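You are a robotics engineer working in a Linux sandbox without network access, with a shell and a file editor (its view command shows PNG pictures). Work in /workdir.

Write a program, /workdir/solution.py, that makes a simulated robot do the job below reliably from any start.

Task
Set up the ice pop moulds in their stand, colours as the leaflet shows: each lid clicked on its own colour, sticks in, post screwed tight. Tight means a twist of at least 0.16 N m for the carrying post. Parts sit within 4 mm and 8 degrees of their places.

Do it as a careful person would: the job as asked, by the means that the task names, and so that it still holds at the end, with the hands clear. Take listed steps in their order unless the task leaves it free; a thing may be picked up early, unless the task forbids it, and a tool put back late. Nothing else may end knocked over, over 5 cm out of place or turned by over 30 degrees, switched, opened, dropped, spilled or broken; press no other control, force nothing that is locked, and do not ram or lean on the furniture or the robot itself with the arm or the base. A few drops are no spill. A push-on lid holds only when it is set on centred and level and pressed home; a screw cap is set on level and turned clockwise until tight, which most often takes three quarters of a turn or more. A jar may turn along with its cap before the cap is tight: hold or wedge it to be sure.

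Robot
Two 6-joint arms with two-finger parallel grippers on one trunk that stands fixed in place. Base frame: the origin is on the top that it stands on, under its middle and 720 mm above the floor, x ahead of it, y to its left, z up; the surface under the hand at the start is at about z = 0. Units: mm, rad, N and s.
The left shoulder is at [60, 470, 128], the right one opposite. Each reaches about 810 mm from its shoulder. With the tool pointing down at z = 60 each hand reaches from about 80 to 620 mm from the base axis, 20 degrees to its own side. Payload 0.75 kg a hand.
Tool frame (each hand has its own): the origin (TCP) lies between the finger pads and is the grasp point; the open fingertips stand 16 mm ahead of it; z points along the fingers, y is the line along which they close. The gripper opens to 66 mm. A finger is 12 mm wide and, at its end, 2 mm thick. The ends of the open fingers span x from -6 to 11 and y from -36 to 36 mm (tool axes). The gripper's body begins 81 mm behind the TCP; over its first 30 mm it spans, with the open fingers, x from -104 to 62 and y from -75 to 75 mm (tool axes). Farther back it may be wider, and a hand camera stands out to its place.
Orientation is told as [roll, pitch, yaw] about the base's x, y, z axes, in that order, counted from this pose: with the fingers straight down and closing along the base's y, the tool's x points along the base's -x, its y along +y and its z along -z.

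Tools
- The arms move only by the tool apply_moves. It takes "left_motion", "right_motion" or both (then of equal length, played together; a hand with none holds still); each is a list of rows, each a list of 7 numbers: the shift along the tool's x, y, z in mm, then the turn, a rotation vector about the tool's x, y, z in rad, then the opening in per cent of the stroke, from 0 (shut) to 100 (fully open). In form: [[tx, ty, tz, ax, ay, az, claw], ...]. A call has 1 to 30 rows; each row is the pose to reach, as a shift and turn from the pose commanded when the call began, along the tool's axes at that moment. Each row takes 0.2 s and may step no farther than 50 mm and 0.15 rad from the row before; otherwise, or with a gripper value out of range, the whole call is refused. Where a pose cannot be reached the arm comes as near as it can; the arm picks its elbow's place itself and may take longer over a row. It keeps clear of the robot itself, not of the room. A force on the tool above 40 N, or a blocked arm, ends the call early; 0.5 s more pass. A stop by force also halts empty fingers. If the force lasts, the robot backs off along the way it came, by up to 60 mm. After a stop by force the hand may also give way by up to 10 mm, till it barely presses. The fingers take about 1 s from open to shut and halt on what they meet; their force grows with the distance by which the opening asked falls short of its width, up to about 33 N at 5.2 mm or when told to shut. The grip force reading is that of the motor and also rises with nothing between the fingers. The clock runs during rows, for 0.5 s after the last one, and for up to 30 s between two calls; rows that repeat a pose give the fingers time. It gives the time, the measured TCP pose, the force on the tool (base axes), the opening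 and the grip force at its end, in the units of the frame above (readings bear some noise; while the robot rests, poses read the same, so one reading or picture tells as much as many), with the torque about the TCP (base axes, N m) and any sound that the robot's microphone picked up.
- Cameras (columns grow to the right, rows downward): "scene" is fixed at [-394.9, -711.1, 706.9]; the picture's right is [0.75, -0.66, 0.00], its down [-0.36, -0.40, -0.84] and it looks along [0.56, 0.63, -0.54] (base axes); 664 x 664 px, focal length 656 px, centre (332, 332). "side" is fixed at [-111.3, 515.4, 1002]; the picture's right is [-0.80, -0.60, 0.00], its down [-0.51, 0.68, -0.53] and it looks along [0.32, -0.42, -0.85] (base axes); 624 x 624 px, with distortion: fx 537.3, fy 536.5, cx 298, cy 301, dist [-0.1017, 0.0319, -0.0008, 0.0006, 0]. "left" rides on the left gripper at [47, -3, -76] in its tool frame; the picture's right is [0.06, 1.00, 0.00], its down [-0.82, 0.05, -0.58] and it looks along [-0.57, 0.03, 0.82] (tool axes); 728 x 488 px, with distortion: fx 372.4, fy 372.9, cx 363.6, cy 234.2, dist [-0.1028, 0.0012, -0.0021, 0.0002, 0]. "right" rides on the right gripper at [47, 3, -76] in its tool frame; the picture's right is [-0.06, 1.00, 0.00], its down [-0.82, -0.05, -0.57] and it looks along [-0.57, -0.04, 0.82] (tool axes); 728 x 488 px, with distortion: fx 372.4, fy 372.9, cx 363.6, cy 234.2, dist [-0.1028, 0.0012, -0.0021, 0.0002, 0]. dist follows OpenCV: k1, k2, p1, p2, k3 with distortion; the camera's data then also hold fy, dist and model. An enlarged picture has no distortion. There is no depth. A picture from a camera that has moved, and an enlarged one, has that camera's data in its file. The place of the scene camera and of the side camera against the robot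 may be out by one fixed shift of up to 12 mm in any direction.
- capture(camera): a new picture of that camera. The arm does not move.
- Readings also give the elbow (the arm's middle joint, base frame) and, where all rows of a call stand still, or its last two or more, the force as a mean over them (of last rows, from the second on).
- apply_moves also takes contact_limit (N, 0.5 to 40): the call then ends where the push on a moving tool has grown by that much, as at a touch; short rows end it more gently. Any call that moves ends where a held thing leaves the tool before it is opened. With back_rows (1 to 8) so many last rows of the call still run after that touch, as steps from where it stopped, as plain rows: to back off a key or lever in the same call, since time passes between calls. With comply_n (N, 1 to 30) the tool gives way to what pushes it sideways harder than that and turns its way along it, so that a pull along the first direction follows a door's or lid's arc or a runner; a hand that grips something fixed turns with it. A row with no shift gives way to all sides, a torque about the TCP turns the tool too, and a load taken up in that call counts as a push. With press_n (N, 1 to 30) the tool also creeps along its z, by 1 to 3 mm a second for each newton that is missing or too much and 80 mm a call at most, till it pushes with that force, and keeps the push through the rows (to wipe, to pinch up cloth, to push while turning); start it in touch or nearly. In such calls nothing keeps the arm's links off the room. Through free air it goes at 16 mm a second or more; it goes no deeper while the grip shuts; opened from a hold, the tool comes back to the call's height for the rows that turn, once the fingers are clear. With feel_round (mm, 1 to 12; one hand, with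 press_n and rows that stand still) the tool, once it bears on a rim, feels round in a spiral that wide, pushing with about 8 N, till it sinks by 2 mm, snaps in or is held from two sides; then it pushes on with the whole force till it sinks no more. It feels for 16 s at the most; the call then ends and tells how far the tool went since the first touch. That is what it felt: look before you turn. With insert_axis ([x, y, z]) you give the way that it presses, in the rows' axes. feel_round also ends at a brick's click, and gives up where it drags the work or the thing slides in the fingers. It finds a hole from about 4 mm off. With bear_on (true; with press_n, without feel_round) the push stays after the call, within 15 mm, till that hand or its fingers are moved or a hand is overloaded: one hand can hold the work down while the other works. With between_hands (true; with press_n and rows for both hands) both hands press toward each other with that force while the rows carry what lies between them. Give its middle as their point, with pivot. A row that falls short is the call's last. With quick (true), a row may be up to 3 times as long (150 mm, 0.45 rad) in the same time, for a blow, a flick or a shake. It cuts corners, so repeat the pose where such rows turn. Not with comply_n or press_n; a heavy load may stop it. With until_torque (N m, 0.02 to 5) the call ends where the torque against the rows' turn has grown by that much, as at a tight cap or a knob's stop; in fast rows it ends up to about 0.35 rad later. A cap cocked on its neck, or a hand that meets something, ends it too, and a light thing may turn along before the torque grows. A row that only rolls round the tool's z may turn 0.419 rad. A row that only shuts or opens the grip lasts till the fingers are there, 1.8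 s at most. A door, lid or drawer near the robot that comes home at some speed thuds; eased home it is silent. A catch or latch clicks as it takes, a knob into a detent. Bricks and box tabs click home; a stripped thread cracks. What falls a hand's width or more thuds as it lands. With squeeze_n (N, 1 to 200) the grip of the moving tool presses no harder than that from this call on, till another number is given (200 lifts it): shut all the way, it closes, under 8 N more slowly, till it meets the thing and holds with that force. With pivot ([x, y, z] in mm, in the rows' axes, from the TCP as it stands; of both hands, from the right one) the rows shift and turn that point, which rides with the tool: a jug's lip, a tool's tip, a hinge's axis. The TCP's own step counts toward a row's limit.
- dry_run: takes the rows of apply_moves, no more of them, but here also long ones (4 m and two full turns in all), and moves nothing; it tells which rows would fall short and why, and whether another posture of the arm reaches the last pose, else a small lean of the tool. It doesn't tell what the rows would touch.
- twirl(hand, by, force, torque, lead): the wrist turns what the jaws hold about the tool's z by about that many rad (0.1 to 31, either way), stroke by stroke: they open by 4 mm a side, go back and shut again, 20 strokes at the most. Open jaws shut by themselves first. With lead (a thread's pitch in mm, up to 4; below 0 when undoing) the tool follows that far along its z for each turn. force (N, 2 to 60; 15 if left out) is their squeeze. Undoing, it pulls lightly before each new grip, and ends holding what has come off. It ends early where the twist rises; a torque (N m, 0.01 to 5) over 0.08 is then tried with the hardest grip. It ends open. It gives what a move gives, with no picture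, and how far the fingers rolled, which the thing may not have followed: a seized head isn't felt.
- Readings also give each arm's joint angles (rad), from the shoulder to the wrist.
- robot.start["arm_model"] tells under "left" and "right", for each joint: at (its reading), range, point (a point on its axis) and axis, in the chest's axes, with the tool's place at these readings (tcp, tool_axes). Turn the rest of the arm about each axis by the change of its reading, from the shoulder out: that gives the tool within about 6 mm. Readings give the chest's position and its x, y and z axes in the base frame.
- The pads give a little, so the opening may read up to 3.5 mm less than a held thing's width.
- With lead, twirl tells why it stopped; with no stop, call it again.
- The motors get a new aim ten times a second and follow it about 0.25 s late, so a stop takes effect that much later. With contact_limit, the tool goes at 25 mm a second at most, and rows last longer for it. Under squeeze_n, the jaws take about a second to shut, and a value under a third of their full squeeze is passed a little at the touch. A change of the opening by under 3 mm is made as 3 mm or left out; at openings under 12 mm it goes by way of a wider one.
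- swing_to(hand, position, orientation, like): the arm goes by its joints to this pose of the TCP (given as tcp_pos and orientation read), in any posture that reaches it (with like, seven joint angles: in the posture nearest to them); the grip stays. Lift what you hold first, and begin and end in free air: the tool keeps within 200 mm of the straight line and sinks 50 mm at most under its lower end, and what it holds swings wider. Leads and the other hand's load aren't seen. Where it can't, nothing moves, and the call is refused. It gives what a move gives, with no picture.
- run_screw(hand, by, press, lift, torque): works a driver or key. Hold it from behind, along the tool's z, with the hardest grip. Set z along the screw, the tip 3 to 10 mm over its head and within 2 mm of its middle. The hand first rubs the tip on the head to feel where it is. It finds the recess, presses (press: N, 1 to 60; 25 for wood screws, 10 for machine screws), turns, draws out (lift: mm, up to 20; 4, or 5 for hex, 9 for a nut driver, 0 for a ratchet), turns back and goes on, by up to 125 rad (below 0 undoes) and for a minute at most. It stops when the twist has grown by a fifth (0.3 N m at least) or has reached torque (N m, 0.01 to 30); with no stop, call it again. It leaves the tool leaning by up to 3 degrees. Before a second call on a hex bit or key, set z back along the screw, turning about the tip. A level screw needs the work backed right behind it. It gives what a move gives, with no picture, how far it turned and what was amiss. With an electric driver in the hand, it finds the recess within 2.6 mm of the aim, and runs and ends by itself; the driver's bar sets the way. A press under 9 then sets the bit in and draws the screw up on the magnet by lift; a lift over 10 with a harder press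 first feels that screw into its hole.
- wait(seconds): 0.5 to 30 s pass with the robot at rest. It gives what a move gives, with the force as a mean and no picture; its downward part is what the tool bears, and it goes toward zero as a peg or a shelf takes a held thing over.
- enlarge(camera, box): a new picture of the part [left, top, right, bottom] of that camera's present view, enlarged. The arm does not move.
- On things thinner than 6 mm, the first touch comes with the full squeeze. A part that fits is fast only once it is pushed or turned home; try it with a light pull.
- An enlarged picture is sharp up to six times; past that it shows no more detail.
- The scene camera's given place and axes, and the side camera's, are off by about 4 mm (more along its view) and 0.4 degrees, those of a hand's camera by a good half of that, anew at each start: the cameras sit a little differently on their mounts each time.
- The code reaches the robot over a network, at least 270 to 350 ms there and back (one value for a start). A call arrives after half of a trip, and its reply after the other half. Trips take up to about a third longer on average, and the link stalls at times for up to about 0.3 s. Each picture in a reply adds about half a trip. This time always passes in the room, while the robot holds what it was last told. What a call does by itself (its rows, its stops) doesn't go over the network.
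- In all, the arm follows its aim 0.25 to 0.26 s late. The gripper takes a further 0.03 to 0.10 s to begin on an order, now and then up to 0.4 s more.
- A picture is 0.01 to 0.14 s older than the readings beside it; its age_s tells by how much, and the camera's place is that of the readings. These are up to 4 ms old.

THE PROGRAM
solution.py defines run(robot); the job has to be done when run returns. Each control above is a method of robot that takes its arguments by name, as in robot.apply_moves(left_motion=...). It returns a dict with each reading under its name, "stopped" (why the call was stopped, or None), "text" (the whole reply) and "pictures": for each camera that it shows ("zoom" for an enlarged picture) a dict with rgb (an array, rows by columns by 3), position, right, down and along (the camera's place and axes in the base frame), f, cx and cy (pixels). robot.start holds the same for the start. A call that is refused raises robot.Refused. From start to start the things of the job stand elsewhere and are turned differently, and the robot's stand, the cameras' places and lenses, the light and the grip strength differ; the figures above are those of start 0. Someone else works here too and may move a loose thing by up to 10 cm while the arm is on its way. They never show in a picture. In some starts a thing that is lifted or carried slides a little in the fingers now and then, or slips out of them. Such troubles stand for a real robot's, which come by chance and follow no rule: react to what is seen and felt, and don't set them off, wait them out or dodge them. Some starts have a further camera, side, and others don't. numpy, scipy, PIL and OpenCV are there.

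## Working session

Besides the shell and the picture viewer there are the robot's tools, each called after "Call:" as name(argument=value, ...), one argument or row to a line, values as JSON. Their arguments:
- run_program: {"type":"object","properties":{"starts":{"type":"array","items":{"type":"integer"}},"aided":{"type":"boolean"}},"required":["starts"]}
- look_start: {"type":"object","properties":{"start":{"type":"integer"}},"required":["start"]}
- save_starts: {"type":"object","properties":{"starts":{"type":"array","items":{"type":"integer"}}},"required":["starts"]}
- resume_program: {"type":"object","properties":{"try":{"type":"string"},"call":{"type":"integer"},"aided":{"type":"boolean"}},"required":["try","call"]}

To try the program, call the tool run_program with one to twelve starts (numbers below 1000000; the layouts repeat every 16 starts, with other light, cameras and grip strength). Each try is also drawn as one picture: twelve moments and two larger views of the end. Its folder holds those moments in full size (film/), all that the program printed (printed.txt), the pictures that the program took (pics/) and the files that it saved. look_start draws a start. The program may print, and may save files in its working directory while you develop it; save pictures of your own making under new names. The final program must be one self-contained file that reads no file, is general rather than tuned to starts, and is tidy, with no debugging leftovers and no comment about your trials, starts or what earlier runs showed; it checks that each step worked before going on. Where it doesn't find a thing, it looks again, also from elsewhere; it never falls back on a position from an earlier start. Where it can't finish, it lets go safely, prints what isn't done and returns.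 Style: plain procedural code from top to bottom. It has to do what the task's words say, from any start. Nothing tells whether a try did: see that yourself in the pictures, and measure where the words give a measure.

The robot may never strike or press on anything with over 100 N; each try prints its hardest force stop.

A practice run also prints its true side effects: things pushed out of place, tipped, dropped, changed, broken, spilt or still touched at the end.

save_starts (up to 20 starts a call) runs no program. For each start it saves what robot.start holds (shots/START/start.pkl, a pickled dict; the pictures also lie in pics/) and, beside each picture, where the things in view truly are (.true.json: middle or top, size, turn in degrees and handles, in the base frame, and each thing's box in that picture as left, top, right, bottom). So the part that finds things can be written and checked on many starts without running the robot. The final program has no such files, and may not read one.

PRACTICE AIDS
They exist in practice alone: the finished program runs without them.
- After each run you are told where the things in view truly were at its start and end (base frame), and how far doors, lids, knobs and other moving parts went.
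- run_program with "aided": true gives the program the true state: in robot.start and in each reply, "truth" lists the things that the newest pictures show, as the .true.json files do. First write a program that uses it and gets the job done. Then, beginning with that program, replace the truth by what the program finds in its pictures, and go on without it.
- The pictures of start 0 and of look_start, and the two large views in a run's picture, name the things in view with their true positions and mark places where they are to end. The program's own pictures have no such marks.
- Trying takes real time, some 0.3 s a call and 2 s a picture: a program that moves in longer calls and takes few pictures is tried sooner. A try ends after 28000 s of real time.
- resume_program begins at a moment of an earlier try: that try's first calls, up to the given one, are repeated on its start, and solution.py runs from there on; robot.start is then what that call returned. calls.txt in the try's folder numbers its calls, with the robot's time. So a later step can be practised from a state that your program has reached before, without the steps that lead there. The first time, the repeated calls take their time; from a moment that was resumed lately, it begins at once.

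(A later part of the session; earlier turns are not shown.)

```bash
cd /workdir; cat src/g_travel.py src/h_survey.py src/i_plan.py
```

```text
# ---------------------------------------------------------------- getting about

WALL = 690.0


def clearance(hand, T, opening, load=None, but=(), load_but=()):
    """The least gap between the things and a hand at the pose T, with its forearm and its load (form, grip)."""
    form = hand_shape(round(opening))
    corners = apply(T, form["corners"])
    forearm = np.linspace(*elbow_and_wrist(hand, joints_for(hand, T)), 12)
    least = min(30.0, 3 * corners[:, 2].min(), WALL - corners[:, 0].max())
    for name, thing in things.items():
        if name in but:
            continue
        least = min(least, gap(form, T, thing["form"], thing["T"]))
        if forearm[:, 2].min() < 330:
            least = min(least, distance(thing["form"], thing["T"], forearm, 65.0) - 35)
        if load and name not in load_but:
            least = min(least, gap(load[0], T @ load[1], thing["form"], thing["T"]))
    return least


def load_of(hand):
    name = arms[hand]["holds"]
    return (things[name]["form"], arms[hand]["grip"]) if name else None


def clearance_now(hand, T):
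    arm = arms[hand]
    return clearance(hand, T, max(arm["width"], arm["claw"]), load_of(hand), [n for n in things if rides_on(n, arm["holds"])])


def raised(hand, T, height):
    """The pose above T at which the hand and its load pass over that height, drawn in until it can be reached."""
    load = load_of(hand)
    low = apply(T, hand_shape(66)["corners"])[:, 2].min()
    if load:
        low = min(low, apply(T @ load[1], load[0]["corners"])[:, 2].min())
    T = shift(0, 0, max(height - low, 0)) @ T
    for _ in range(30):
        q = joints_for(hand, T)
        if leeway(hand, q) > 0:
            break
        out = np.array([np.cos(q[0]), np.sin(q[0]), 0])
        T = shift(*out * (-8 if q[2] < 1.5 else 8)) @ T
    return np.clip(q, LOWEST + arms[hand]["offset"], HIGHEST + arms[hand]["offset"])


def path_margin(hand, path, enough):
    """By how much a joint path keeps clear beyond what is asked: 15 mm, or near its ends what they have."""
    ends = [forward(hand, q) for q in (path[0], path[-1])]
    at_ends = [clearance_now(hand, T) for T in ends]
    worst = np.inf
    for a, b in zip(path, path[1:]):
        count = int(abs(b - a) @ (500, 500, 400, 200, 200, 120) / 25) + 1
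        for q in np.linspace(a, b, count + 1)[1:]:
            T = forward(hand, q)
            asked = min([15] + [c - 2 + 0.1 * norm(T[:3, 3] - E[:3, 3]) for c, E in zip(at_ends, ends)])
            worst = min(worst, clearance_now(hand, T) - asked)
            if worst < enough:
                return worst
    return worst


def go(robot, hand, T):
    """Go to a pose by a way that keeps clear of all known things and passes over loose ones."""
    here, start, goal = tool(hand), joints(hand), joints_for(hand, T)
    ways = [[raised(hand, here, h), raised(hand, T, h)] for h in (125, 165, 210, 270)]
    if norm(here[:2, 3] - T[:2, 3]) < (45 if min(here[2, 3], T[2, 3]) < 125 else 90) and abs(goal - start).max() < 0.5:
        ways.insert(0, [])
    rng = np.random.default_rng(0)
    for _ in range(30):
        via = [shift(*rng.normal(size=2) * 35, 0) @ U for U in (here, blend(here, T, 0.5), T)]
        ways.append([raised(hand, U, rng.uniform(110, 260)) for U in via])
    best, margin = None, -6.0
    for way in ways:
        found = path_margin(hand, [start] + way + [goal], margin)
        if found > margin:
            best, margin = way, found
        if margin >= 0:
            break
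    if best is None:
        raise Failed("no clear way for the %s hand" % hand)
    reply = drive(robot, hand, [q for q in best if min(abs(q - start).max(), abs(q - goal).max()) > 0.01] + [goal])
    check_move(hand, reply, T, 25)


def check_move(hand, reply, T, within):
    if reply["stopped"] or norm(tool(hand)[:3, 3] - T[:3, 3]) > within:
        raise Failed("the %s hand did not get there (%s)" % (hand, reply["stopped"]))


def park(robot, hand):
    T = tool_pose(270, 1.15 * SHOULDERS[hand][1], 270)
    if norm(tool(hand)[:3, 3] - T[:3, 3]) > 40:
        go(robot, hand, T)


def travel(robot, hand, T):
    """Go to a pose once the other hand is out of the way."""
    park(robot, HANDS[1 - HANDS.index(hand)])
    go(robot, hand, T)


@functools.lru_cache(None)
def lookouts(hand):
    """Tool poses, high over the table, from which a hand's camera can look."""
    inward = -np.sign(SHOULDERS[hand][1])
    poses = []
    for r, turn, z, yaw, pitch in itertools.product((220, 310, 400, 480), range(-30, 101, 18), (190, 300),
                                                    range(-135, 136, 45), (-0.4, 0.0, 0.35)):
        a = inward * np.radians(turn)
        x, y = SHOULDERS[hand][:2] + r * np.array([np.cos(a), np.sin(a)])
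        T = tool_pose(x, y, z, a + np.radians(yaw), pitch)
        if leeway(hand, joints_for(hand, T)) > 0.05 and apply(T, hand_shape(66)["corners"])[:, 0].max() < 370 + 0.55 * z:
            poses.append(T)
    return np.array(poses)


def sight(view, P):
    """How well a hand's camera, like that of the view, would see the points P from each lookout."""
    hand = view["camera"]
    cameras = lookouts(hand) @ arms[hand]["mount"]
    way = P[None] - cameras[:, None, :3, 3]
    length = norm(way, axis=2)
    Q = way @ cameras[:, :3, :3]
    seen = lookup(clear_map(view), project(view, Q)) * (Q[..., 2] > 0.6 * length)
    return seen * np.clip((640 - length) / 320, 0, 1) * np.clip(-way[..., 2] / length / 0.35 - 1.2, 0, 1)


def look_out(robot, hand, value):
    """Take a picture from the best-valued lookout that is clear and can be reached."""
    if not arms[hand]["holds"]:
        arms[hand]["claw"] = STROKE
    for k in np.argsort(-value)[:60]:
        if clearance_now(hand, lookouts(hand)[k]) > 29:
            travel(robot, hand, lookouts(hand)[k])
            return k, look(robot, hand)
    raise Failed("no place to look from")


# ---------------------------------------------------------------- calibration and survey

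SURE = dict(mould=0.65, lid=0.65, post=0.65, stick=0.8)
LOOSE_PARTS = [(c + " " + kind, kind, c) for kind in ("mould", "lid") for c in COLOURS] + [("post", "post", "dark")]


def calibrate_mount(view):
    """Find where a hand's camera sits, from the edges of the fingers in its picture."""
    hand = view["camera"]
    tips = shape([finger(view["width"], side, FINGER_TIP) for side in (-1, 1)])
    knuckles = shape([finger(view["width"], side, ((-14, -5, 40, 8, 60), (-70, -15, 40, 0, 60))) for side in (-1, 1)])
    found = fit([view], tips, "dark", view["tool"], view["T"], (1.6, 1.6, 3.5, 0.003, 0.003, 0.003),
                [[(knuckles, view["tool"], 0)]])
    if found["quality"] > 0.7:
        arms[hand]["mount"] = inv(found["T"]) @ view["T"]
        open_views[hand] = correct_view(view)
    return found["quality"] > 0.7


def sight_stand(view):
    """Fit the stand in a view whose camera may be some degrees off."""
    form, T = FORMS["stand"], things["stand"]["T"]
    fingers = screens_for(view, things)
    pivot = view["tool"] @ shift(0, 0, -HAND_LENGTH)
    fits = []
    for spread in (0.012, 0.03, 0.06):
        rough = fit([view], form, None, T, pivot, (8, 8, 8, spread, spread, spread), [fingers])
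        fits.append(fit([view], form, None, rough["T"], rough["T"] @ shift(0, 0, PLATE), (4, 4, 4, 0.04, 0.04, 0.04),
                        [fingers], False))
        if fits[-1]["quality"] > 0.8:
            break
    return max(fits, key=lambda f: f["count"] * f["quality"])


def solve_offsets(sightings):
    """The joints' offsets and the stand's place that explain the sightings (view, pose in the camera, weights)."""
    T = things["stand"]["T"]
    begin = np.r_[T[:2, 3], heading(T), np.zeros(12)]
    spread = np.r_[12, 12, 0.03, np.full(12, 0.05)]
    top = shift(0, 0, PLATE)

    def residuals(x):
        out = [(x - begin) / spread]
        for view, C, W in sightings:
            hand = view["camera"]
            seen = forward(hand, view["read"] + x[3:].reshape(2, 6)[HANDS.index(hand)]) @ arms[hand]["mount"] @ C
            out.append(W @ untwist(inv(flat(*x[:3]) @ top) @ seen @ top))
        return np.concatenate(out)

    x = least_squares(residuals, np.r_[begin[:3], arms["left"]["offset"], arms["right"]["offset"]],
                      x_scale=spread, loss="soft_l1", f_scale=2).x
    things["stand"]["T"] = flat(*x[:3])
    for hand, offset in zip(HANDS, x[3:].reshape(2, 6)):
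        arms[hand]["offset"] = offset


def calibrate_arms(robot):
    """Look at the stand from unlike postures and work out how far each joint's reading is off."""
    sightings, views = [], []
    for hand in HANDS:
        postures = np.array([joints_for(hand, T) for T in lookouts(hand)])
        novelty, good = np.ones(len(postures)), 0
        for _ in range(9):
            marks = apply(things["stand"]["T"], [(x, y, PLATE) for x in (-130, -60, 0, 60, 130) for y in (-65, 0, 65)])
            k, view = look_out(robot, hand, sight(open_views[hand], marks).mean(1) * novelty)
            novelty *= 1 - 0.9 * np.exp(-norm((postures - postures[k]) * (2, 1.5, 1.5, 1, 1, 0.8), axis=1) ** 2 / 1.5)
            found = sight_stand(view)
            views.append(view)
            if found["quality"] > 0.6 and found["count"] > 50:
                spread = inv(found["info"] + np.diag([0.01] * 3 + [100] * 3)) + np.diag([0.6 ** 2] * 3 + [0.003 ** 2] * 3)
                sightings.append((view, inv(view["T"]) @ found["T"], np.linalg.cholesky(inv(spread)).T))
                solve_offsets(sightings)
                good += 1
            if good == 5:
                break
        if good < 3:
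            raise Failed("the %s hand's camera cannot make out the stand" % hand)
    return [correct_view(view) for view in views]


def sweep(robot, views, hand, count):
    """Take more pictures with one hand, of the parts of the table that the views show least."""
    P = TABLE[::13, ::13].reshape(-1, 3) + (0, 0, 15)
    P = P[(P[:, 0] < 620) & (abs(P[:, 1]) < 600)]
    P = P[[min(distance(t["form"], t["T"], p[None]) for t in things.values() if t["colour"] is None) > 5 for p in P]]
    table = sight(open_views[hand], P)
    seen = sum(visible(v, P) * ~hidden(v["T"][:3, 3], P, screens_for(v)) * (norm(P - v["T"][:3, 3], axis=1) < 520)
               for v in views if v["camera"] in HANDS) + np.zeros(len(P))
    for _ in range(count):
        k, view = look_out(robot, hand, table @ 0.3 ** seen)
        views.append(view)
        seen += np.minimum(3 * table[k], 1)
        table[k] = 0


def align_fixed(view):
    """Put a fixed camera's place right by the stand in its picture."""
    T = things["stand"]["T"]
    found = fit([view], FORMS["stand"], None, T, view["T"], (7, 7, 9, 0.005, 0.005, 0.005), [[]])
    if found["quality"] > 0.6:
        fixed_cameras[view["camera"]] = T @ inv(found["T"]) @ view["T"]
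    correct_view(view)


def face_stand(views):
    """Turn the stand's frame so that its y points to its front: the side with the blue label, else the nearer one."""
    T = things["stand"]["T"]
    if T[0, 1] > 0:
        T = T @ HALF_TURN
    label = np.array([(x, 72, z) for x in range(-40, 41, 5) for z in (9, 13, 17, 21)])
    near, far = (colours_at(views, apply(U, label), ["blue"], []).mean() for U in (T, T @ HALF_TURN))
    things["stand"]["T"] = T @ HALF_TURN if far > 2 * near + 0.1 else T


def find_the_rest(views):
    """Enter those things that the views show and that are not known yet; it gives the names of the missing ones."""
    missing = []
    for name, form, z in (("block", FULL_BLOCK, 41), ("tray", FORMS["tray"], 23)):
        if name not in things:
            found = find_flat(views, name, form, z)
            if found["quality"] > 0.75 and found["seen"] > 0.3:
                add_thing(name, name, level(found["T"]))
            else:
                missing.append(name)
    if "block" in things and not guests("block"):
        for name, seat in zip(STICKS, STICK_SEATS):
            add_thing(name, "stick", seat, None, "block")
    for name, kind, colour in LOOSE_PARTS:
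        if name not in things:
            T, sure = find_loose(views, name, kind, colour)
            if sure > SURE[kind]:
                add_thing(name, kind, T, colour)
            else:
                missing.append(name)
    return missing


def survey(robot, order):
    """Calibrate the cameras and arms, find all things, and fill in the colours in the order of the slots."""
    set_up_arms(robot.start)
    add_thing("robot", "robot", np.eye(4))
    for hand in HANDS:
        take_aim(robot, hand)
        calibrate_mount(make_view(robot.start["pictures"][hand], hand))
        park(robot, hand)
        if hand not in open_views and not calibrate_mount(look(robot, hand)):
            raise Failed("the %s hand's camera cannot make out the fingers" % hand)
    fixed = [look(robot, camera) for camera in robot.start["pictures"] if camera not in HANDS]
    found = max((find_flat([view], "stand", FORMS["stand"], PLATE) for view in fixed), key=lambda f: f["quality"] * f["seen"] ** 0.5)
    add_thing("stand", "stand", level(found["T"]))
    views = calibrate_arms(robot)
    for view in fixed:
        align_fixed(view)
    views += fixed
    for count in (4, 3, 3, 3):
        for hand in HANDS[::-1]:
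            sweep(robot, views, hand, count)
        if not order:
            T, colours, sure = find_leaflet(views)
            if sure < 0.5:
                continue
            order += colours
            add_thing("leaflet", "leaflet", level(T))
            face_stand(views)
        missing = find_the_rest(views)
        if not missing:
            return
    if not order:
        raise Failed("the leaflet cannot be read")
    for name, kind, colour in LOOSE_PARTS:
        if name in missing:
            add_thing(name, kind, things["stand"]["T"], colour)
            lose(name, True)


# ---------------------------------------------------------------- choosing grips

GRIP_HEIGHT = dict(mould=86, lid=13, stick=94, post=68)
TIPS_PAST = {"mould": 10, "lid": 2.8, "stick": 10, "lying stick": -1.2, "post": 7}
WIDTHS = dict(mould=(56, 32), lid=(56, 32), stick=(19.6, 7.8), post=(None, 16))
DEPTH = dict(mould=PLATE - MOULD_SEAT, lid=LID_PLUG, stick=STICK_BLADE, post=3.0)
ENDWISE_COST = dict(mould=0.2, lid=0.2, stick=0.4, post=0.0)
PAD_MIDDLE, SPARE, HOVER, BACK = 4.0, 10.0, 22.0, 50.0
ASKEW = [(lean, turn) for turn in (0, 0.22, -0.22) for lean in (0, 0.14, -0.14)][1:]
ONE_GO = 2.2

setbacks = collections.defaultdict(list)


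def held_point(kind, grip):
    """Where the fingers take hold of a part at this pose in the tool's frame."""
    return apply(grip, (0, 0, GRIP_HEIGHT[kind]))


@functools.lru_cache(None)
def grips(kind):
    """The ways to hold a part: (hand, the tool's pose in the part's frame, width, cost)."""
    found = []
    tilts = (52, 60, 68, 76, 90, 110) if kind == "post" else (0, 5, 10, 16, 24, 34, 45, 57, 70, 90, 110, 135, 157, 180)
    for axis, sign, tilt in itertools.product((0, 1), (1, -1), sorted({s * t for t in tilts for s in (1, -1)} - {-180})):
        width = WIDTHS[kind][axis]
        if width is None:
            continue
        R = rot_z(np.pi / 2 * (sign - axis * sign if axis == 0 else 1 - sign)) @ rot_y(np.radians(tilt)) @ FINGERS_DOWN
        depths = [(TIPS_PAST[kind], ENDWISE_COST[kind] * (axis == 0))]
        if kind == "stick" and axis == 0 and 40 < abs(tilt) < 60:
            depths.append((TIPS_PAST["lying stick"], 2.0))
        for past, cost in depths:
            G = pose(R, (0, 0, GRIP_HEIGHT[kind])) @ shift(-PAD_MIDDLE, 0, past - 16)
            if gap(hand_shape(round(width + SPARE)), G, FORMS[kind], np.eye(4)) > 1.5:
                found += [(hand, G, width, cost) for hand in HANDS]
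    return found


def fitting_cost(hand, kind, G):
    """The cost of fitting a part in this grip: the camera should see its foot, and a lid wants a straight push."""
    camera = G @ arms[hand]["mount"]
    view = dict(open_views[hand], T=camera)
    blind = not in_picture(view, np.array([(0, 0, 0), (0, 0, -15)]), 20).all()
    if kind == "stick":
        return np.inf if blind else 6.0 * (angle(camera[:3, 3], UP) < 0.12)
    return 2.5 * blind + (kind == "lid") * (angle(G[:3, 2], -UP) / 0.24) ** 2


def seat_pose(place):
    """A place is (host, the pose in the host's frame), or with no host a pose on the table."""
    host, T = place
    return things[host]["T"] @ T if host else T


def probes(kind, place, G):
    """The tool's poses for taking or leaving a part: at it, backed off, and lifted."""
    at = seat_pose(place) @ G
    lift = (DEPTH[kind] if place[0] else 0) + HOVER
    return np.array([at, at @ shift(0, 0, -BACK / 2), at @ shift(0, 0, -BACK), shift(0, 0, lift) @ at])


def reach_cost(hand, tools):
    least = leeway(hand, joints_for(hand, tools)).min(0)
    lean = np.arccos(np.clip(-tools[0, :, 2, 2], -1, 1))
    return np.where((least > 0.02) & (lean < 1.4), 3 * np.maximum(0.2 - least, 0) + (lean / 0.75) ** 2, np.inf)


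def setback_cost(name, tools):
    """The cost of those tool poses at which something has gone wrong with this part before."""
    return sum(0.7 * (norm((tools - T) * (100, 100, 100, 1), axis=(1, 2)) < 20) for T in setbacks[name])


def crowding_cost(name, place, hand, G, width, needed=1):
    """The cost of other things coming near the hand at a place, or hiding the place from its camera."""
    kind, but = things[name]["kind"], [other for other in things if rides_on(other, name)]
    marks = apply(seat_pose(place), np.vstack([ring(12, 6, DEPTH[kind] + 3), ring(5, 3, GRIP_HEIGHT[kind])]))
    screens = [(t["form"], t["T"], 1.0) for other, t in things.items() if other not in but]
    least, shade = 8.0, 0.0
    for T in probes(kind, place, G):
        least = min(least, clearance(hand, T, width + SPARE, None, but))
        if least < needed:
            return np.inf
        shade += hidden((T @ arms[hand]["mount"])[:3, 3], marks, screens).mean()
    return 0.06 * (8 - least) ** 2 + shade


def roomiest_pick(name, hand, G, width):
    """The cost and pose of taking a part in a grip; a loose one may be taken a little askew."""
    kind, place = things[name]["kind"], place_of(name)
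    best = crowding_cost(name, place, hand, G, width), G
    point = shift(*held_point(kind, inv(G)))
    for lean, turn in () if place[0] else ASKEW:
        cost = 6 * abs(lean) + 4 * abs(turn)
        askew = G @ point @ pose(rot_x(lean) @ rot_z(turn)) @ inv(point)
        if cost < best[0] and reach_cost(hand, probes(kind, place, askew[None]))[0] < np.inf:
            best = min(best, (cost + crowding_cost(name, place, hand, askew, width), askew), key=lambda b: b[0])
    return best


def both_ways(host, T):
    return [(host, T), (host, T @ HALF_TURN)]


def is_free(place, name):
    """Whether no other part takes up a place."""
    return all(other == name or norm(things[other]["seat"][:3, 3] - place[1][:3, 3]) > 10 for other in guests(place[0]))


def table_places(name, rests):
    """Free places on the table, between the two arms, where a part can be put down in one of these resting poses."""
    form = things[name]["form"]
    others = [t for other, t in things.items() if other != name]
    spots = list(itertools.product(range(110, 171, 30), range(-120, 121, 30)))
    spots += list(itertools.product((110, 190, 270, 350, 430), (-360, -270, -190, 190, 270, 360)))
    places = []
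    for (x, y), rest in itertools.product(spots, rests):
        column = np.array([(x, y, 5.0), (x, y, 50.0)])
        room = min(distance(t["form"], t["T"], column, 90.0) for t in others)
        for yaw in np.radians(np.arange(0, 360, 30)) if room > 30 else ():
            T = flat(x, y, yaw) @ rest
            if room > norm(apply(rest, form["corners"])[:, :2], axis=1).max() + 14 or \
                    min(gap(form, T, t["form"], t["T"]) for t in others) > 14:
                places.append((None, T))
    return places


def cheapest_chain(cost, goals, relay):
    """The cheapest row of (place, grip) entries that leads from the first place to one of the next so many."""
    held, chains = cost[0], [[(0, g)] for g in range(cost.shape[1])]
    best = (np.inf, None)
    for _ in range(3):
        total = held + cost
        via, arrival = total.argmin(1), total.min(1)
        p = 1 + arrival[1:goals + 1].argmin()
        if arrival[p] < best[0]:
            best = (arrival[p], chains[via[p]] + [(p, via[p])])
        arrival[:goals + 1] = np.inf
        total = arrival[:, None] + cost + relay
        held = total.min(0)
        chains = [chains[via[p]] + [(p, via[p]), (p, g)] for g, p in enumerate(total.argmin(0))]
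    return best


def plan(name, goals, relays):
    """The first leg of the best way to bring a part to one of the goals: (cost, hand, grip, width, place), or None."""
    thing = things[name]
    kind = thing["kind"]
    choices = grips(kind) + [(hand, inv(arm["grip"]), arm["span"], 0) for hand, arm in arms.items() if arm["holds"] == name]
    here = place_of(name)
    rests = RESTS[kind][:2] if kind == "lid" and thing["T"][2, 2] < -0.5 else RESTS[kind][:1]
    fitting = np.array([fitting_cost(hand, kind, G) for hand, G, _, _ in choices])
    G, left = np.array([c[1] for c in choices]), np.array([c[0] == "left" for c in choices])
    rows, crowding, picks = [], {}, list(G)
    for places in ([here] + goals, None):
        places = places or [here] + goals + relays + table_places(name, rests)
        for place in places[len(rows):]:
            row = np.array([c[3] for c in choices]) + (fitting if place[0] and rows else 0)
            row += setback_cost(name, seat_pose(place) @ G)
            row[left] += reach_cost("left", probes(kind, place, G[left]))
            row[~left] += reach_cost("right", probes(kind, place, G[~left]))
            rows.append(row)
        cost = np.array(rows)
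        if len(choices) > len(grips(kind)):
            cost[0], cost[0, -1], crowding[0, len(choices) - 1] = np.inf, 0, 0
        for entry, more in crowding.items():
            cost[entry] += more
        while True:
            total, chain = cheapest_chain(cost, len(goals), 1.5)
            unknown = [entry for entry in chain or () if entry not in crowding]
            if not unknown:
                break
            p, g = unknown[0] if unknown[0][0] == 0 else unknown[-1]
            if p == 0:
                crowding[p, g], picks[g] = roomiest_pick(name, *choices[g][:3])
            else:
                crowding[p, g] = crowding_cost(name, places[p], *choices[g][:3])
            cost[p, g] += crowding[p, g]
        if total < ONE_GO:
            break
    if chain:
        (_, g), (p, _) = chain[:2]
        return total, choices[g][0], picks[g], choices[g][2], places[p]
```

```bash
cd /workdir; cat src/j_watch.py src/k_act.py
```

```text
# ---------------------------------------------------------------- keeping track of things

def looks_of(name):
    """The shape that a thing shows, and the names of the things that make it up."""
    if things[name]["kind"] == "mould" and guests(name):
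        return FORMS["capped"], [name] + guests(name)
    return things[name]["form"], [name]


def exposure(hand, T, name):
    """The share of a thing's outline that a hand's camera would see from the tool pose T."""
    arm = arms[hand]
    form, but = looks_of(name)
    view = dict(open_views[hand], T=T @ arm["mount"], tool=T, width=arm["width"])
    screens = screens_for(view, but + [arm["holds"]])
    if arm["holds"]:
        screens.append((things[arm["holds"]]["form"], T @ arm["grip"], 2.0))
    edge = outline(view, form, things[name]["T"], screens, 100)
    return len(edge["X"]) / edge["whole"]


def colours_of(name):
    """The colours to know a thing by; under glare only its edges are left."""
    colour = things[name]["colour"]
    return (colour, None) if colour in HUES else (colour,)


def refit(view, name, sigma, T=None):
    """Fit a thing anew and, if it was seen well, take over its pose; sigma is (sideways, up, tilt, turn)."""
    thing = things[name]
    form, but = looks_of(name)
    T = thing["T"] if T is None else T
    side, up, tilt, turn = sigma
    top = apply(T, (0, 0, PLATE if name == "stand" else GRIP_HEIGHT.get(thing["kind"], 40)))
    for colour in colours_of(name):
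        found = fit([view], form, colour, T, shift(*top), (side, side, up, tilt, tilt, turn), [screens_for(view, but)])
        needed = 0.4 if name == "post" else 0.5 if colour else 0.72 if thing["colour"] else 0.6
        if found["quality"] > needed and found["count"] > 20:
            move_thing(name, found["T"])
            return True
    return False


def sight_thing(view, name, rough):
    """Measure a thing from close by, and its holder along with it; it tells whether the thing is there."""
    thing, host = things[name], things[name]["host"]
    if name in ("stand", "block"):
        return refit(view, name, (4.5, 2, 0.012, 0.02) if rough else (2, 1.5, 0.012, 0.012), level(thing["T"]))
    if host is None:
        return refit(view, name, (6, 3, 0.025, 0.12) if rough else (2, 1.5, 0.02, 0.03))
    if thing["kind"] == "lid":
        return sight_thing(view, host, rough)
    if thing["kind"] == "post" or host not in ("stand", "block"):
        seen = sight_thing(view, host, rough)
        return (seen or not rough) and refit(view, name, (1.2, 0.6, 0.02, 0.03), things[host]["T"] @ thing["seat"])
    holder = level(things[host]["T"]) if rough else things[host]["T"]
    if not refit(view, name, (4, 2, 0.015, 0.03) if rough else (1.5, 1.2, 0.015, 0.025), holder @ thing["seat"]):
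        return False
    found, top = thing["T"], (0, 0, GRIP_HEIGHT[thing["kind"]])
    move_thing(host, shift(*apply(found, top) - apply(holder @ thing["seat"], top)) @ holder)
    move_thing(name, found)
    return True


def sight_load(view, rough):
    """Measure how the held thing sits in the fingers."""
    arm = arms[view["camera"]]
    name = arm["holds"]
    thing = things[name]
    pivot = view["tool"] @ shift(*held_point(thing["kind"], arm["grip"]))
    steady, slid = np.array((1.2, 0.4, 1.2, 0.015, 0.025, 0.015)), np.array((5, 0.8, 5, 0.06, 0.12, 0.06))
    spreads = (steady, slid) if rough else (0.6 * steady, 0.5 * slid, slid)
    for colour, sigma in itertools.product(colours_of(name), spreads):
        found = fit([view], thing["form"], colour, view["tool"] @ arm["grip"], pivot, sigma, [screens_for(view, [name])])
        if found["quality"] > dict(post=0.4, stick=0.55).get(thing["kind"], 0.68) and found["count"] > 20:
            arm["grip"] = inv(view["tool"]) @ found["T"]
            move_thing(name, found["T"])
            return True
    return False


def is_loose(name):
    thing = things[name]
    return thing["kind"] in RESTS and thing["host"] is None and all(arm["holds"] != name for arm in arms.values())


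def strays(view):
    """The colours of those patches on the table that no known thing explains."""
    found = []
    known = [(t["form"], t["T"], 8.0) for t in things.values()]
    for colour in COLOURS:
        for patch in patches(view, colour):
            spot = at_height(view, centroid(patch), 0)
            if cv2.contourArea(patch) > 400 and norm(spot - view["T"][:3, 3]) < 330 and spot[0, 0] > -60 \
                    and not hidden(view["T"][:3, 3], spot, known)[0]:
                found.append(colour)
    return found


def sight_neighbours(view, name):
    """Measure the loose parts round a thing anew; those that have been moved count as lost."""
    for other in [n for n in things if n != name and is_loose(n) and norm(middle_of(n) - middle_of(name)) < 140]:
        thing = things[other]
        in_view = (weight_in(view, apply(thing["T"], thing["form"]["paint"]), [other]) > 0).mean()
        if in_view > 0.6 and not sight_thing(view, other, True):
            lose(other, False)
    for colour in strays(view):
        for other in [n for n in things if n != name and is_loose(n) and things[n]["colour"] == colour]:
            lose(other, False)


def recall_part(views, name):
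    """Enter a lost part again if the views show it."""
    part = lost[name]
    T, sure = find_loose(views, name, part["kind"], part["colour"] or "pale", part["fallen"])
    if sure > SURE[part["kind"]]:
        add_thing(name, part["kind"], T, part["colour"])
        del lost[name]


def nearer_hand(point):
    """The hand to look at a point with: the nearer one, unless it holds something."""
    return min(HANDS, key=lambda hand: norm(point - SHOULDERS[hand]) + 400 * bool(arms[hand]["holds"]))


def look_about(robot, point, count):
    """Look at the table round a point, from one side after another; after each look it yields the views so far."""
    hand = nearer_hand(point)
    P = np.vstack([circle(r, 15, *point[:2], n=6 + r // 10) for r in (10, 50, 100, 150)])
    table, seen, views = sight(open_views[hand], P), np.zeros(len(P)), []
    for _ in range(count):
        k, view = look_out(robot, hand, table @ 0.4 ** seen)
        views.append(view)
        seen += np.minimum(3 * table[k], 1)
        table[norm(lookouts(hand)[:, :3, 3] - lookouts(hand)[k, :3, 3], axis=1) < 5] = 0
        yield views


def find_again(robot, name):
    """Look for a lost part, first round its last place and then all over the table."""
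    lost[name]["searches"] += 1
    for views in look_about(robot, apply(lost[name]["T"], lost[name]["form"]["middle"]), 4):
        if len(views) > 1:
            recall_part(views, name)
        if name not in lost:
            return
    for hand in HANDS:
        if not arms[hand]["holds"]:
            sweep(robot, views, hand, 5)
            recall_part(views + [look(robot, camera) for camera in fixed_cameras], name)
            if name not in lost:
                return
    lost[name]["fallen"] = True
    raise Failed("the %s cannot be found" % name)


def find_holder_again(robot, name):
    """Look for the stand or the block round its last place, and take its contents along."""
    old = things[name]["T"]
    for views in look_about(robot, old[:3, 3], 4):
        if sight_thing(views[-1], name, True):
            return
        inside = {other: things.pop(other) for other in [n for n in things if n != name and rides_on(n, name)]}
        found = find_flat(views, name, things[name]["form"], PLATE if name == "stand" else 41)
        things.update(inside)
        if found["quality"] > 0.55 and norm(found["T"][:3, 3] - old[:3, 3]) < 150:
            T = level(found["T"])
            move_thing(name, T @ HALF_TURN if name == "stand" and T[:3, 0] @ old[:3, 0] < 0 else T)
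            return
    raise Failed("the %s cannot be found" % name)


# ---------------------------------------------------------------- picking and placing

def squared_up(grip, kind):
    """The pose of a part in the tool's frame once the fingers have centred and straightened it; a rim only turns."""
    axis = abs(grip[1, :2]).argmax()
    across = grip[:3, axis] * np.sign(grip[1, axis])
    if kind == "post":
        across = unit(np.array([0, 1, 0]) - grip[1, 2] * grip[:3, 2])
    point = held_point(kind, grip)
    turn = np.cross(across, (0, 1, 0))
    if kind in ("mould", "lid"):
        turn = turn @ grip[:3, 2] * grip[:3, 2]
    return shift(point[0], 0, point[2]) @ twist(np.r_[0, 0, 0, turn]) @ shift(*-point) @ grip


def holder_of(name):
    return holder_of(things[name]["host"]) if things[name]["host"] else name


def place_of(name):
    host = things[name]["host"]
    return host, inv(things[host]["T"]) @ things[name]["T"] if host else things[name]["T"]


def back_off(robot, hand):
    glide(robot, hand, tool(hand) @ shift(0, 0, -BACK))


def missed(robot, name):
    """Deal with a thing that is not where it was."""
    holder = holder_of(name)
    if holder in ("stand", "block"):
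        find_holder_again(robot, holder)
    else:
        lose(name, False)
    return Failed("the %s is not where it was" % name)


def pick(robot, hand, name, G, width):
    thing, arm = things[name], arms[hand]
    kind, opening = thing["kind"], min(width + SPARE, STROKE)
    arm["claw"] = opening
    travel(robot, hand, thing["T"] @ G @ shift(0, 0, -BACK))
    view = look(robot, hand)
    if not sight_thing(view, name, True):
        raise missed(robot, name)
    sight_neighbours(view, name)
    for other in list(lost):
        recall_part([view], other)
    check_room(hand, name, place_of(name), G, width)
    at = thing["T"] @ G
    if norm(apply(inv(at), tool(hand)[:3, 3])[:2]) > 2.5:
        glide(robot, hand, at @ shift(0, 0, -0.7 * BACK))
    check_move(hand, glide(robot, hand, at), at, 6)
    if not sight_thing(look(robot, hand), name, False):
        back_off(robot, hand)
        raise Failed("the %s is not between the fingers" % name)
    if norm(settle(robot, hand, thing["T"] @ G, held_point(kind, inv(G)), 0.9)) > 3.5:
        back_off(robot, hand)
        raise Failed("the fingers do not come to rest at the %s" % name)
    grip = squared_up(inv(tool(hand)) @ thing["T"], kind)
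    set_jaws(robot, hand, 0)
    if not width - 5 < arm["width"] < width + 2:
        set_jaws(robot, hand, opening)
        back_off(robot, hand)
        raise Failed("the fingers did not close on the %s" % name)
    up = shift(0, 0, (DEPTH[kind] if thing["host"] else 0) + HOVER) @ tool(hand)
    arm.update(holds=name, grip=grip, span=width)
    thing["host"] = None
    check_move(hand, glide(robot, hand, up, 12, 0), up, 10)


def over(hand, place, height):
    """The tool's pose that holds its load at that height over a place; for a seat, upright and in line with its mouth."""
    T = seat_pose(place)
    if place[0]:
        mouth = apply(T, (0, 0, DEPTH[things[arms[hand]["holds"]]["kind"]]))
        T = flat(*mouth[:2], heading(T), T[2, 3])
    return shift(0, 0, height) @ T @ inv(arms[hand]["grip"])


def height_over(hand, place):
    return apply(tool(hand), arms[hand]["grip"][:3, 3])[2] - seat_pose(place)[2, 3]


def peeking(hand, T, name):
    """A pose near T from which the hand's camera sees past its load to a thing."""
    poses = [T @ shift(x, y, 0) for x, y in itertools.product((0, 35, 65), (0, 45, -45, 65, -65))]
    poses = [shift(0, 0, max(T[2, 3] - U[2, 3], 0)) @ U for U in poses]
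    worth = [exposure(hand, U, name) - norm(U[:3, 3] - T[:3, 3]) / 400 for U in poses]
    for k in np.argsort(worth)[::-1]:
        if leeway(hand, joints_for(hand, poses[k])) > 0.02 and clearance_now(hand, poses[k]) > 6:
            return poses[k]
    return T


def check_room(hand, name, place, G, width):
    if crowding_cost(name, place, hand, G, width, -1) == np.inf:
        raise Failed("there is no room for that grip on the %s" % name)


def line_up(robot, hand, place, entry):
    """Bring the load's foot just over a place, guided by the hand's camera."""
    arm = arms[hand]
    load = things[arm["holds"]]
    check_room(hand, arm["holds"], place, inv(arm["grip"]), arm["span"])
    hover = over(hand, place, entry + HOVER)
    covers = place[0] and load["kind"] == "lid"
    travel(robot, hand, peeking(hand, hover, place[0]) if covers else hover)
    for height, rough in ((6, True), (3, False)):
        if load["kind"] == "stick" and not rough:
            view = look_closely(robot, hand, apply(load["T"], np.vstack([load["form"]["corners"], ring(28, 16, -6)])))
        else:
            view = look(robot, hand)
        if not sight_load(view, rough) and place[0]:
            raise Failed("the %s cannot be made out in the hand" % arm["holds"])
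        if place[0] and (rough or not covers) and not sight_thing(view, place[0], rough) and rough:
            raise missed(robot, place[0])
        check_room(hand, arm["holds"], place, inv(arm["grip"]), arm["span"])
        if covers and rough:
            travel(robot, hand, over(hand, place, entry + HOVER - 8))
        error = settle(robot, hand, over(hand, place, entry + height), arm["grip"][:3, 3], 1.2 if rough else 0.7)
    if place[0] and (norm(error[:2]) > 3 or abs(error[2]) > 5):
        glide(robot, hand, over(hand, place, entry + HOVER))
        raise Failed("the %s does not come to rest over its place" % arm["holds"])


def lower(robot, hand, place, height, slack):
    """Lower the load to a height over its place; it tells whether it got there."""
    reply = glide(robot, hand, over(hand, place, height), 10, 0)
    return not reply["stopped"] and height_over(hand, place) < height + slack


def let_go(robot, hand, place):
    arm = arms[hand]
    name, arm["holds"] = arm["holds"], None
    set_jaws(robot, hand, min(arm["span"] + SPARE, STROKE))
    things[name].update(host=place[0], seat=place[1])
    move_thing(name, seat_pose(place))
    back_off(robot, hand)


def press(robot, hand, force):
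    """Push straight down with that force."""
    aim = arms[hand]["aim"]
    return send(robot, hand, [aim] * 14, press_n=force, insert_axis=(-aim[2, :3]).tolist())


def click_lid(robot, hand, name, G):
    """Press a lid that lies on its mould with the fingertips, on both sides of its slot, until it clicks."""
    lower_corner = np.array([PAD_MIDDLE + np.clip(-40 * G[2, 0], -5, 5), 0, 16])
    for force in (24, 27):
        set_jaws(robot, hand, 0.55 * arms[hand]["span"])
        T = things[name]["T"] @ pose(G[:3, :3], (0, 0, 22)) @ shift(*-lower_corner)
        settle(robot, hand, T, lower_corner)
        del sounds[:]
        press(robot, hand, force)
        back_off(robot, hand)
        if "snap" in sounds:
            return True
        sight_thing(look(robot, hand), name, True)
    return False


def put(robot, hand, place):
    name = arms[hand]["holds"]
    kind = things[name]["kind"]
    entry = DEPTH[kind] if place[0] else 0
    line_up(robot, hand, place, entry)
    del sounds[:]
    steps = dict(mould=(entry - 14, 0), lid=(1,), stick=(entry - 8, 0), post=(-1,))[kind] if place[0] else (-1,)
    for height in steps:
        if not lower(robot, hand, place, height, 4.5 if place[0] else 9):
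            glide(robot, hand, over(hand, place, entry + HOVER), 12, 0)
            raise Failed("the %s did not go in" % name)
    if kind == "lid" and place[0]:
        press(robot, hand, 22)
    let_go(robot, hand, place)
    if not sight_thing(look(robot, hand), name, True):
        lose(name, True)
        raise Failed("the %s did not stay in its place" % name)
    if kind == "lid" and place[0] and "snap" not in sounds and not click_lid(robot, hand, name, inv(arms[hand]["grip"])):
        raise Failed("the %s did not click" % name)


def carry(robot, name, hand, G, width, place):
    """Pick a part, unless it is held already, and put it in a place; the tool's pose at a failure is kept."""
    if arms[hand]["holds"] != name:
        setbacks[name].append(things[name]["T"] @ G)
        pick(robot, hand, name, G, width)
        setbacks[name].pop()
    setbacks[name].append(over(hand, place, 0))
    put(robot, hand, place)
    setbacks[name].pop()


def put_down(robot, hand):
    """Leave what a hand holds at a free place, or failing that right below."""
    arm = arms[hand]
    name = arm["holds"]
    thing = things[name]
    for rest in (RESTS[thing["kind"]][0], resting(thing["form"], *-thing["T"][2, :3])):
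        leg = arm["holds"] and plan(name, table_places(name, [rest]), [])
        if leg:
            attempt(carry, robot, name, *leg[1:])
    if arm["holds"]:
        bottom = shift(0, 0, -3 - apply(thing["T"], thing["form"]["corners"])[:, 2].min()) @ tool(hand)
        aims = [command(hand, q - arm["offset"], 0) for q in line(hand, tool(hand), bottom)]
        send(robot, hand, spaced(arm["aim"], aims), contact_limit=12)
        let_go(robot, hand, (None, thing["T"]))
        lose(name, True)
```

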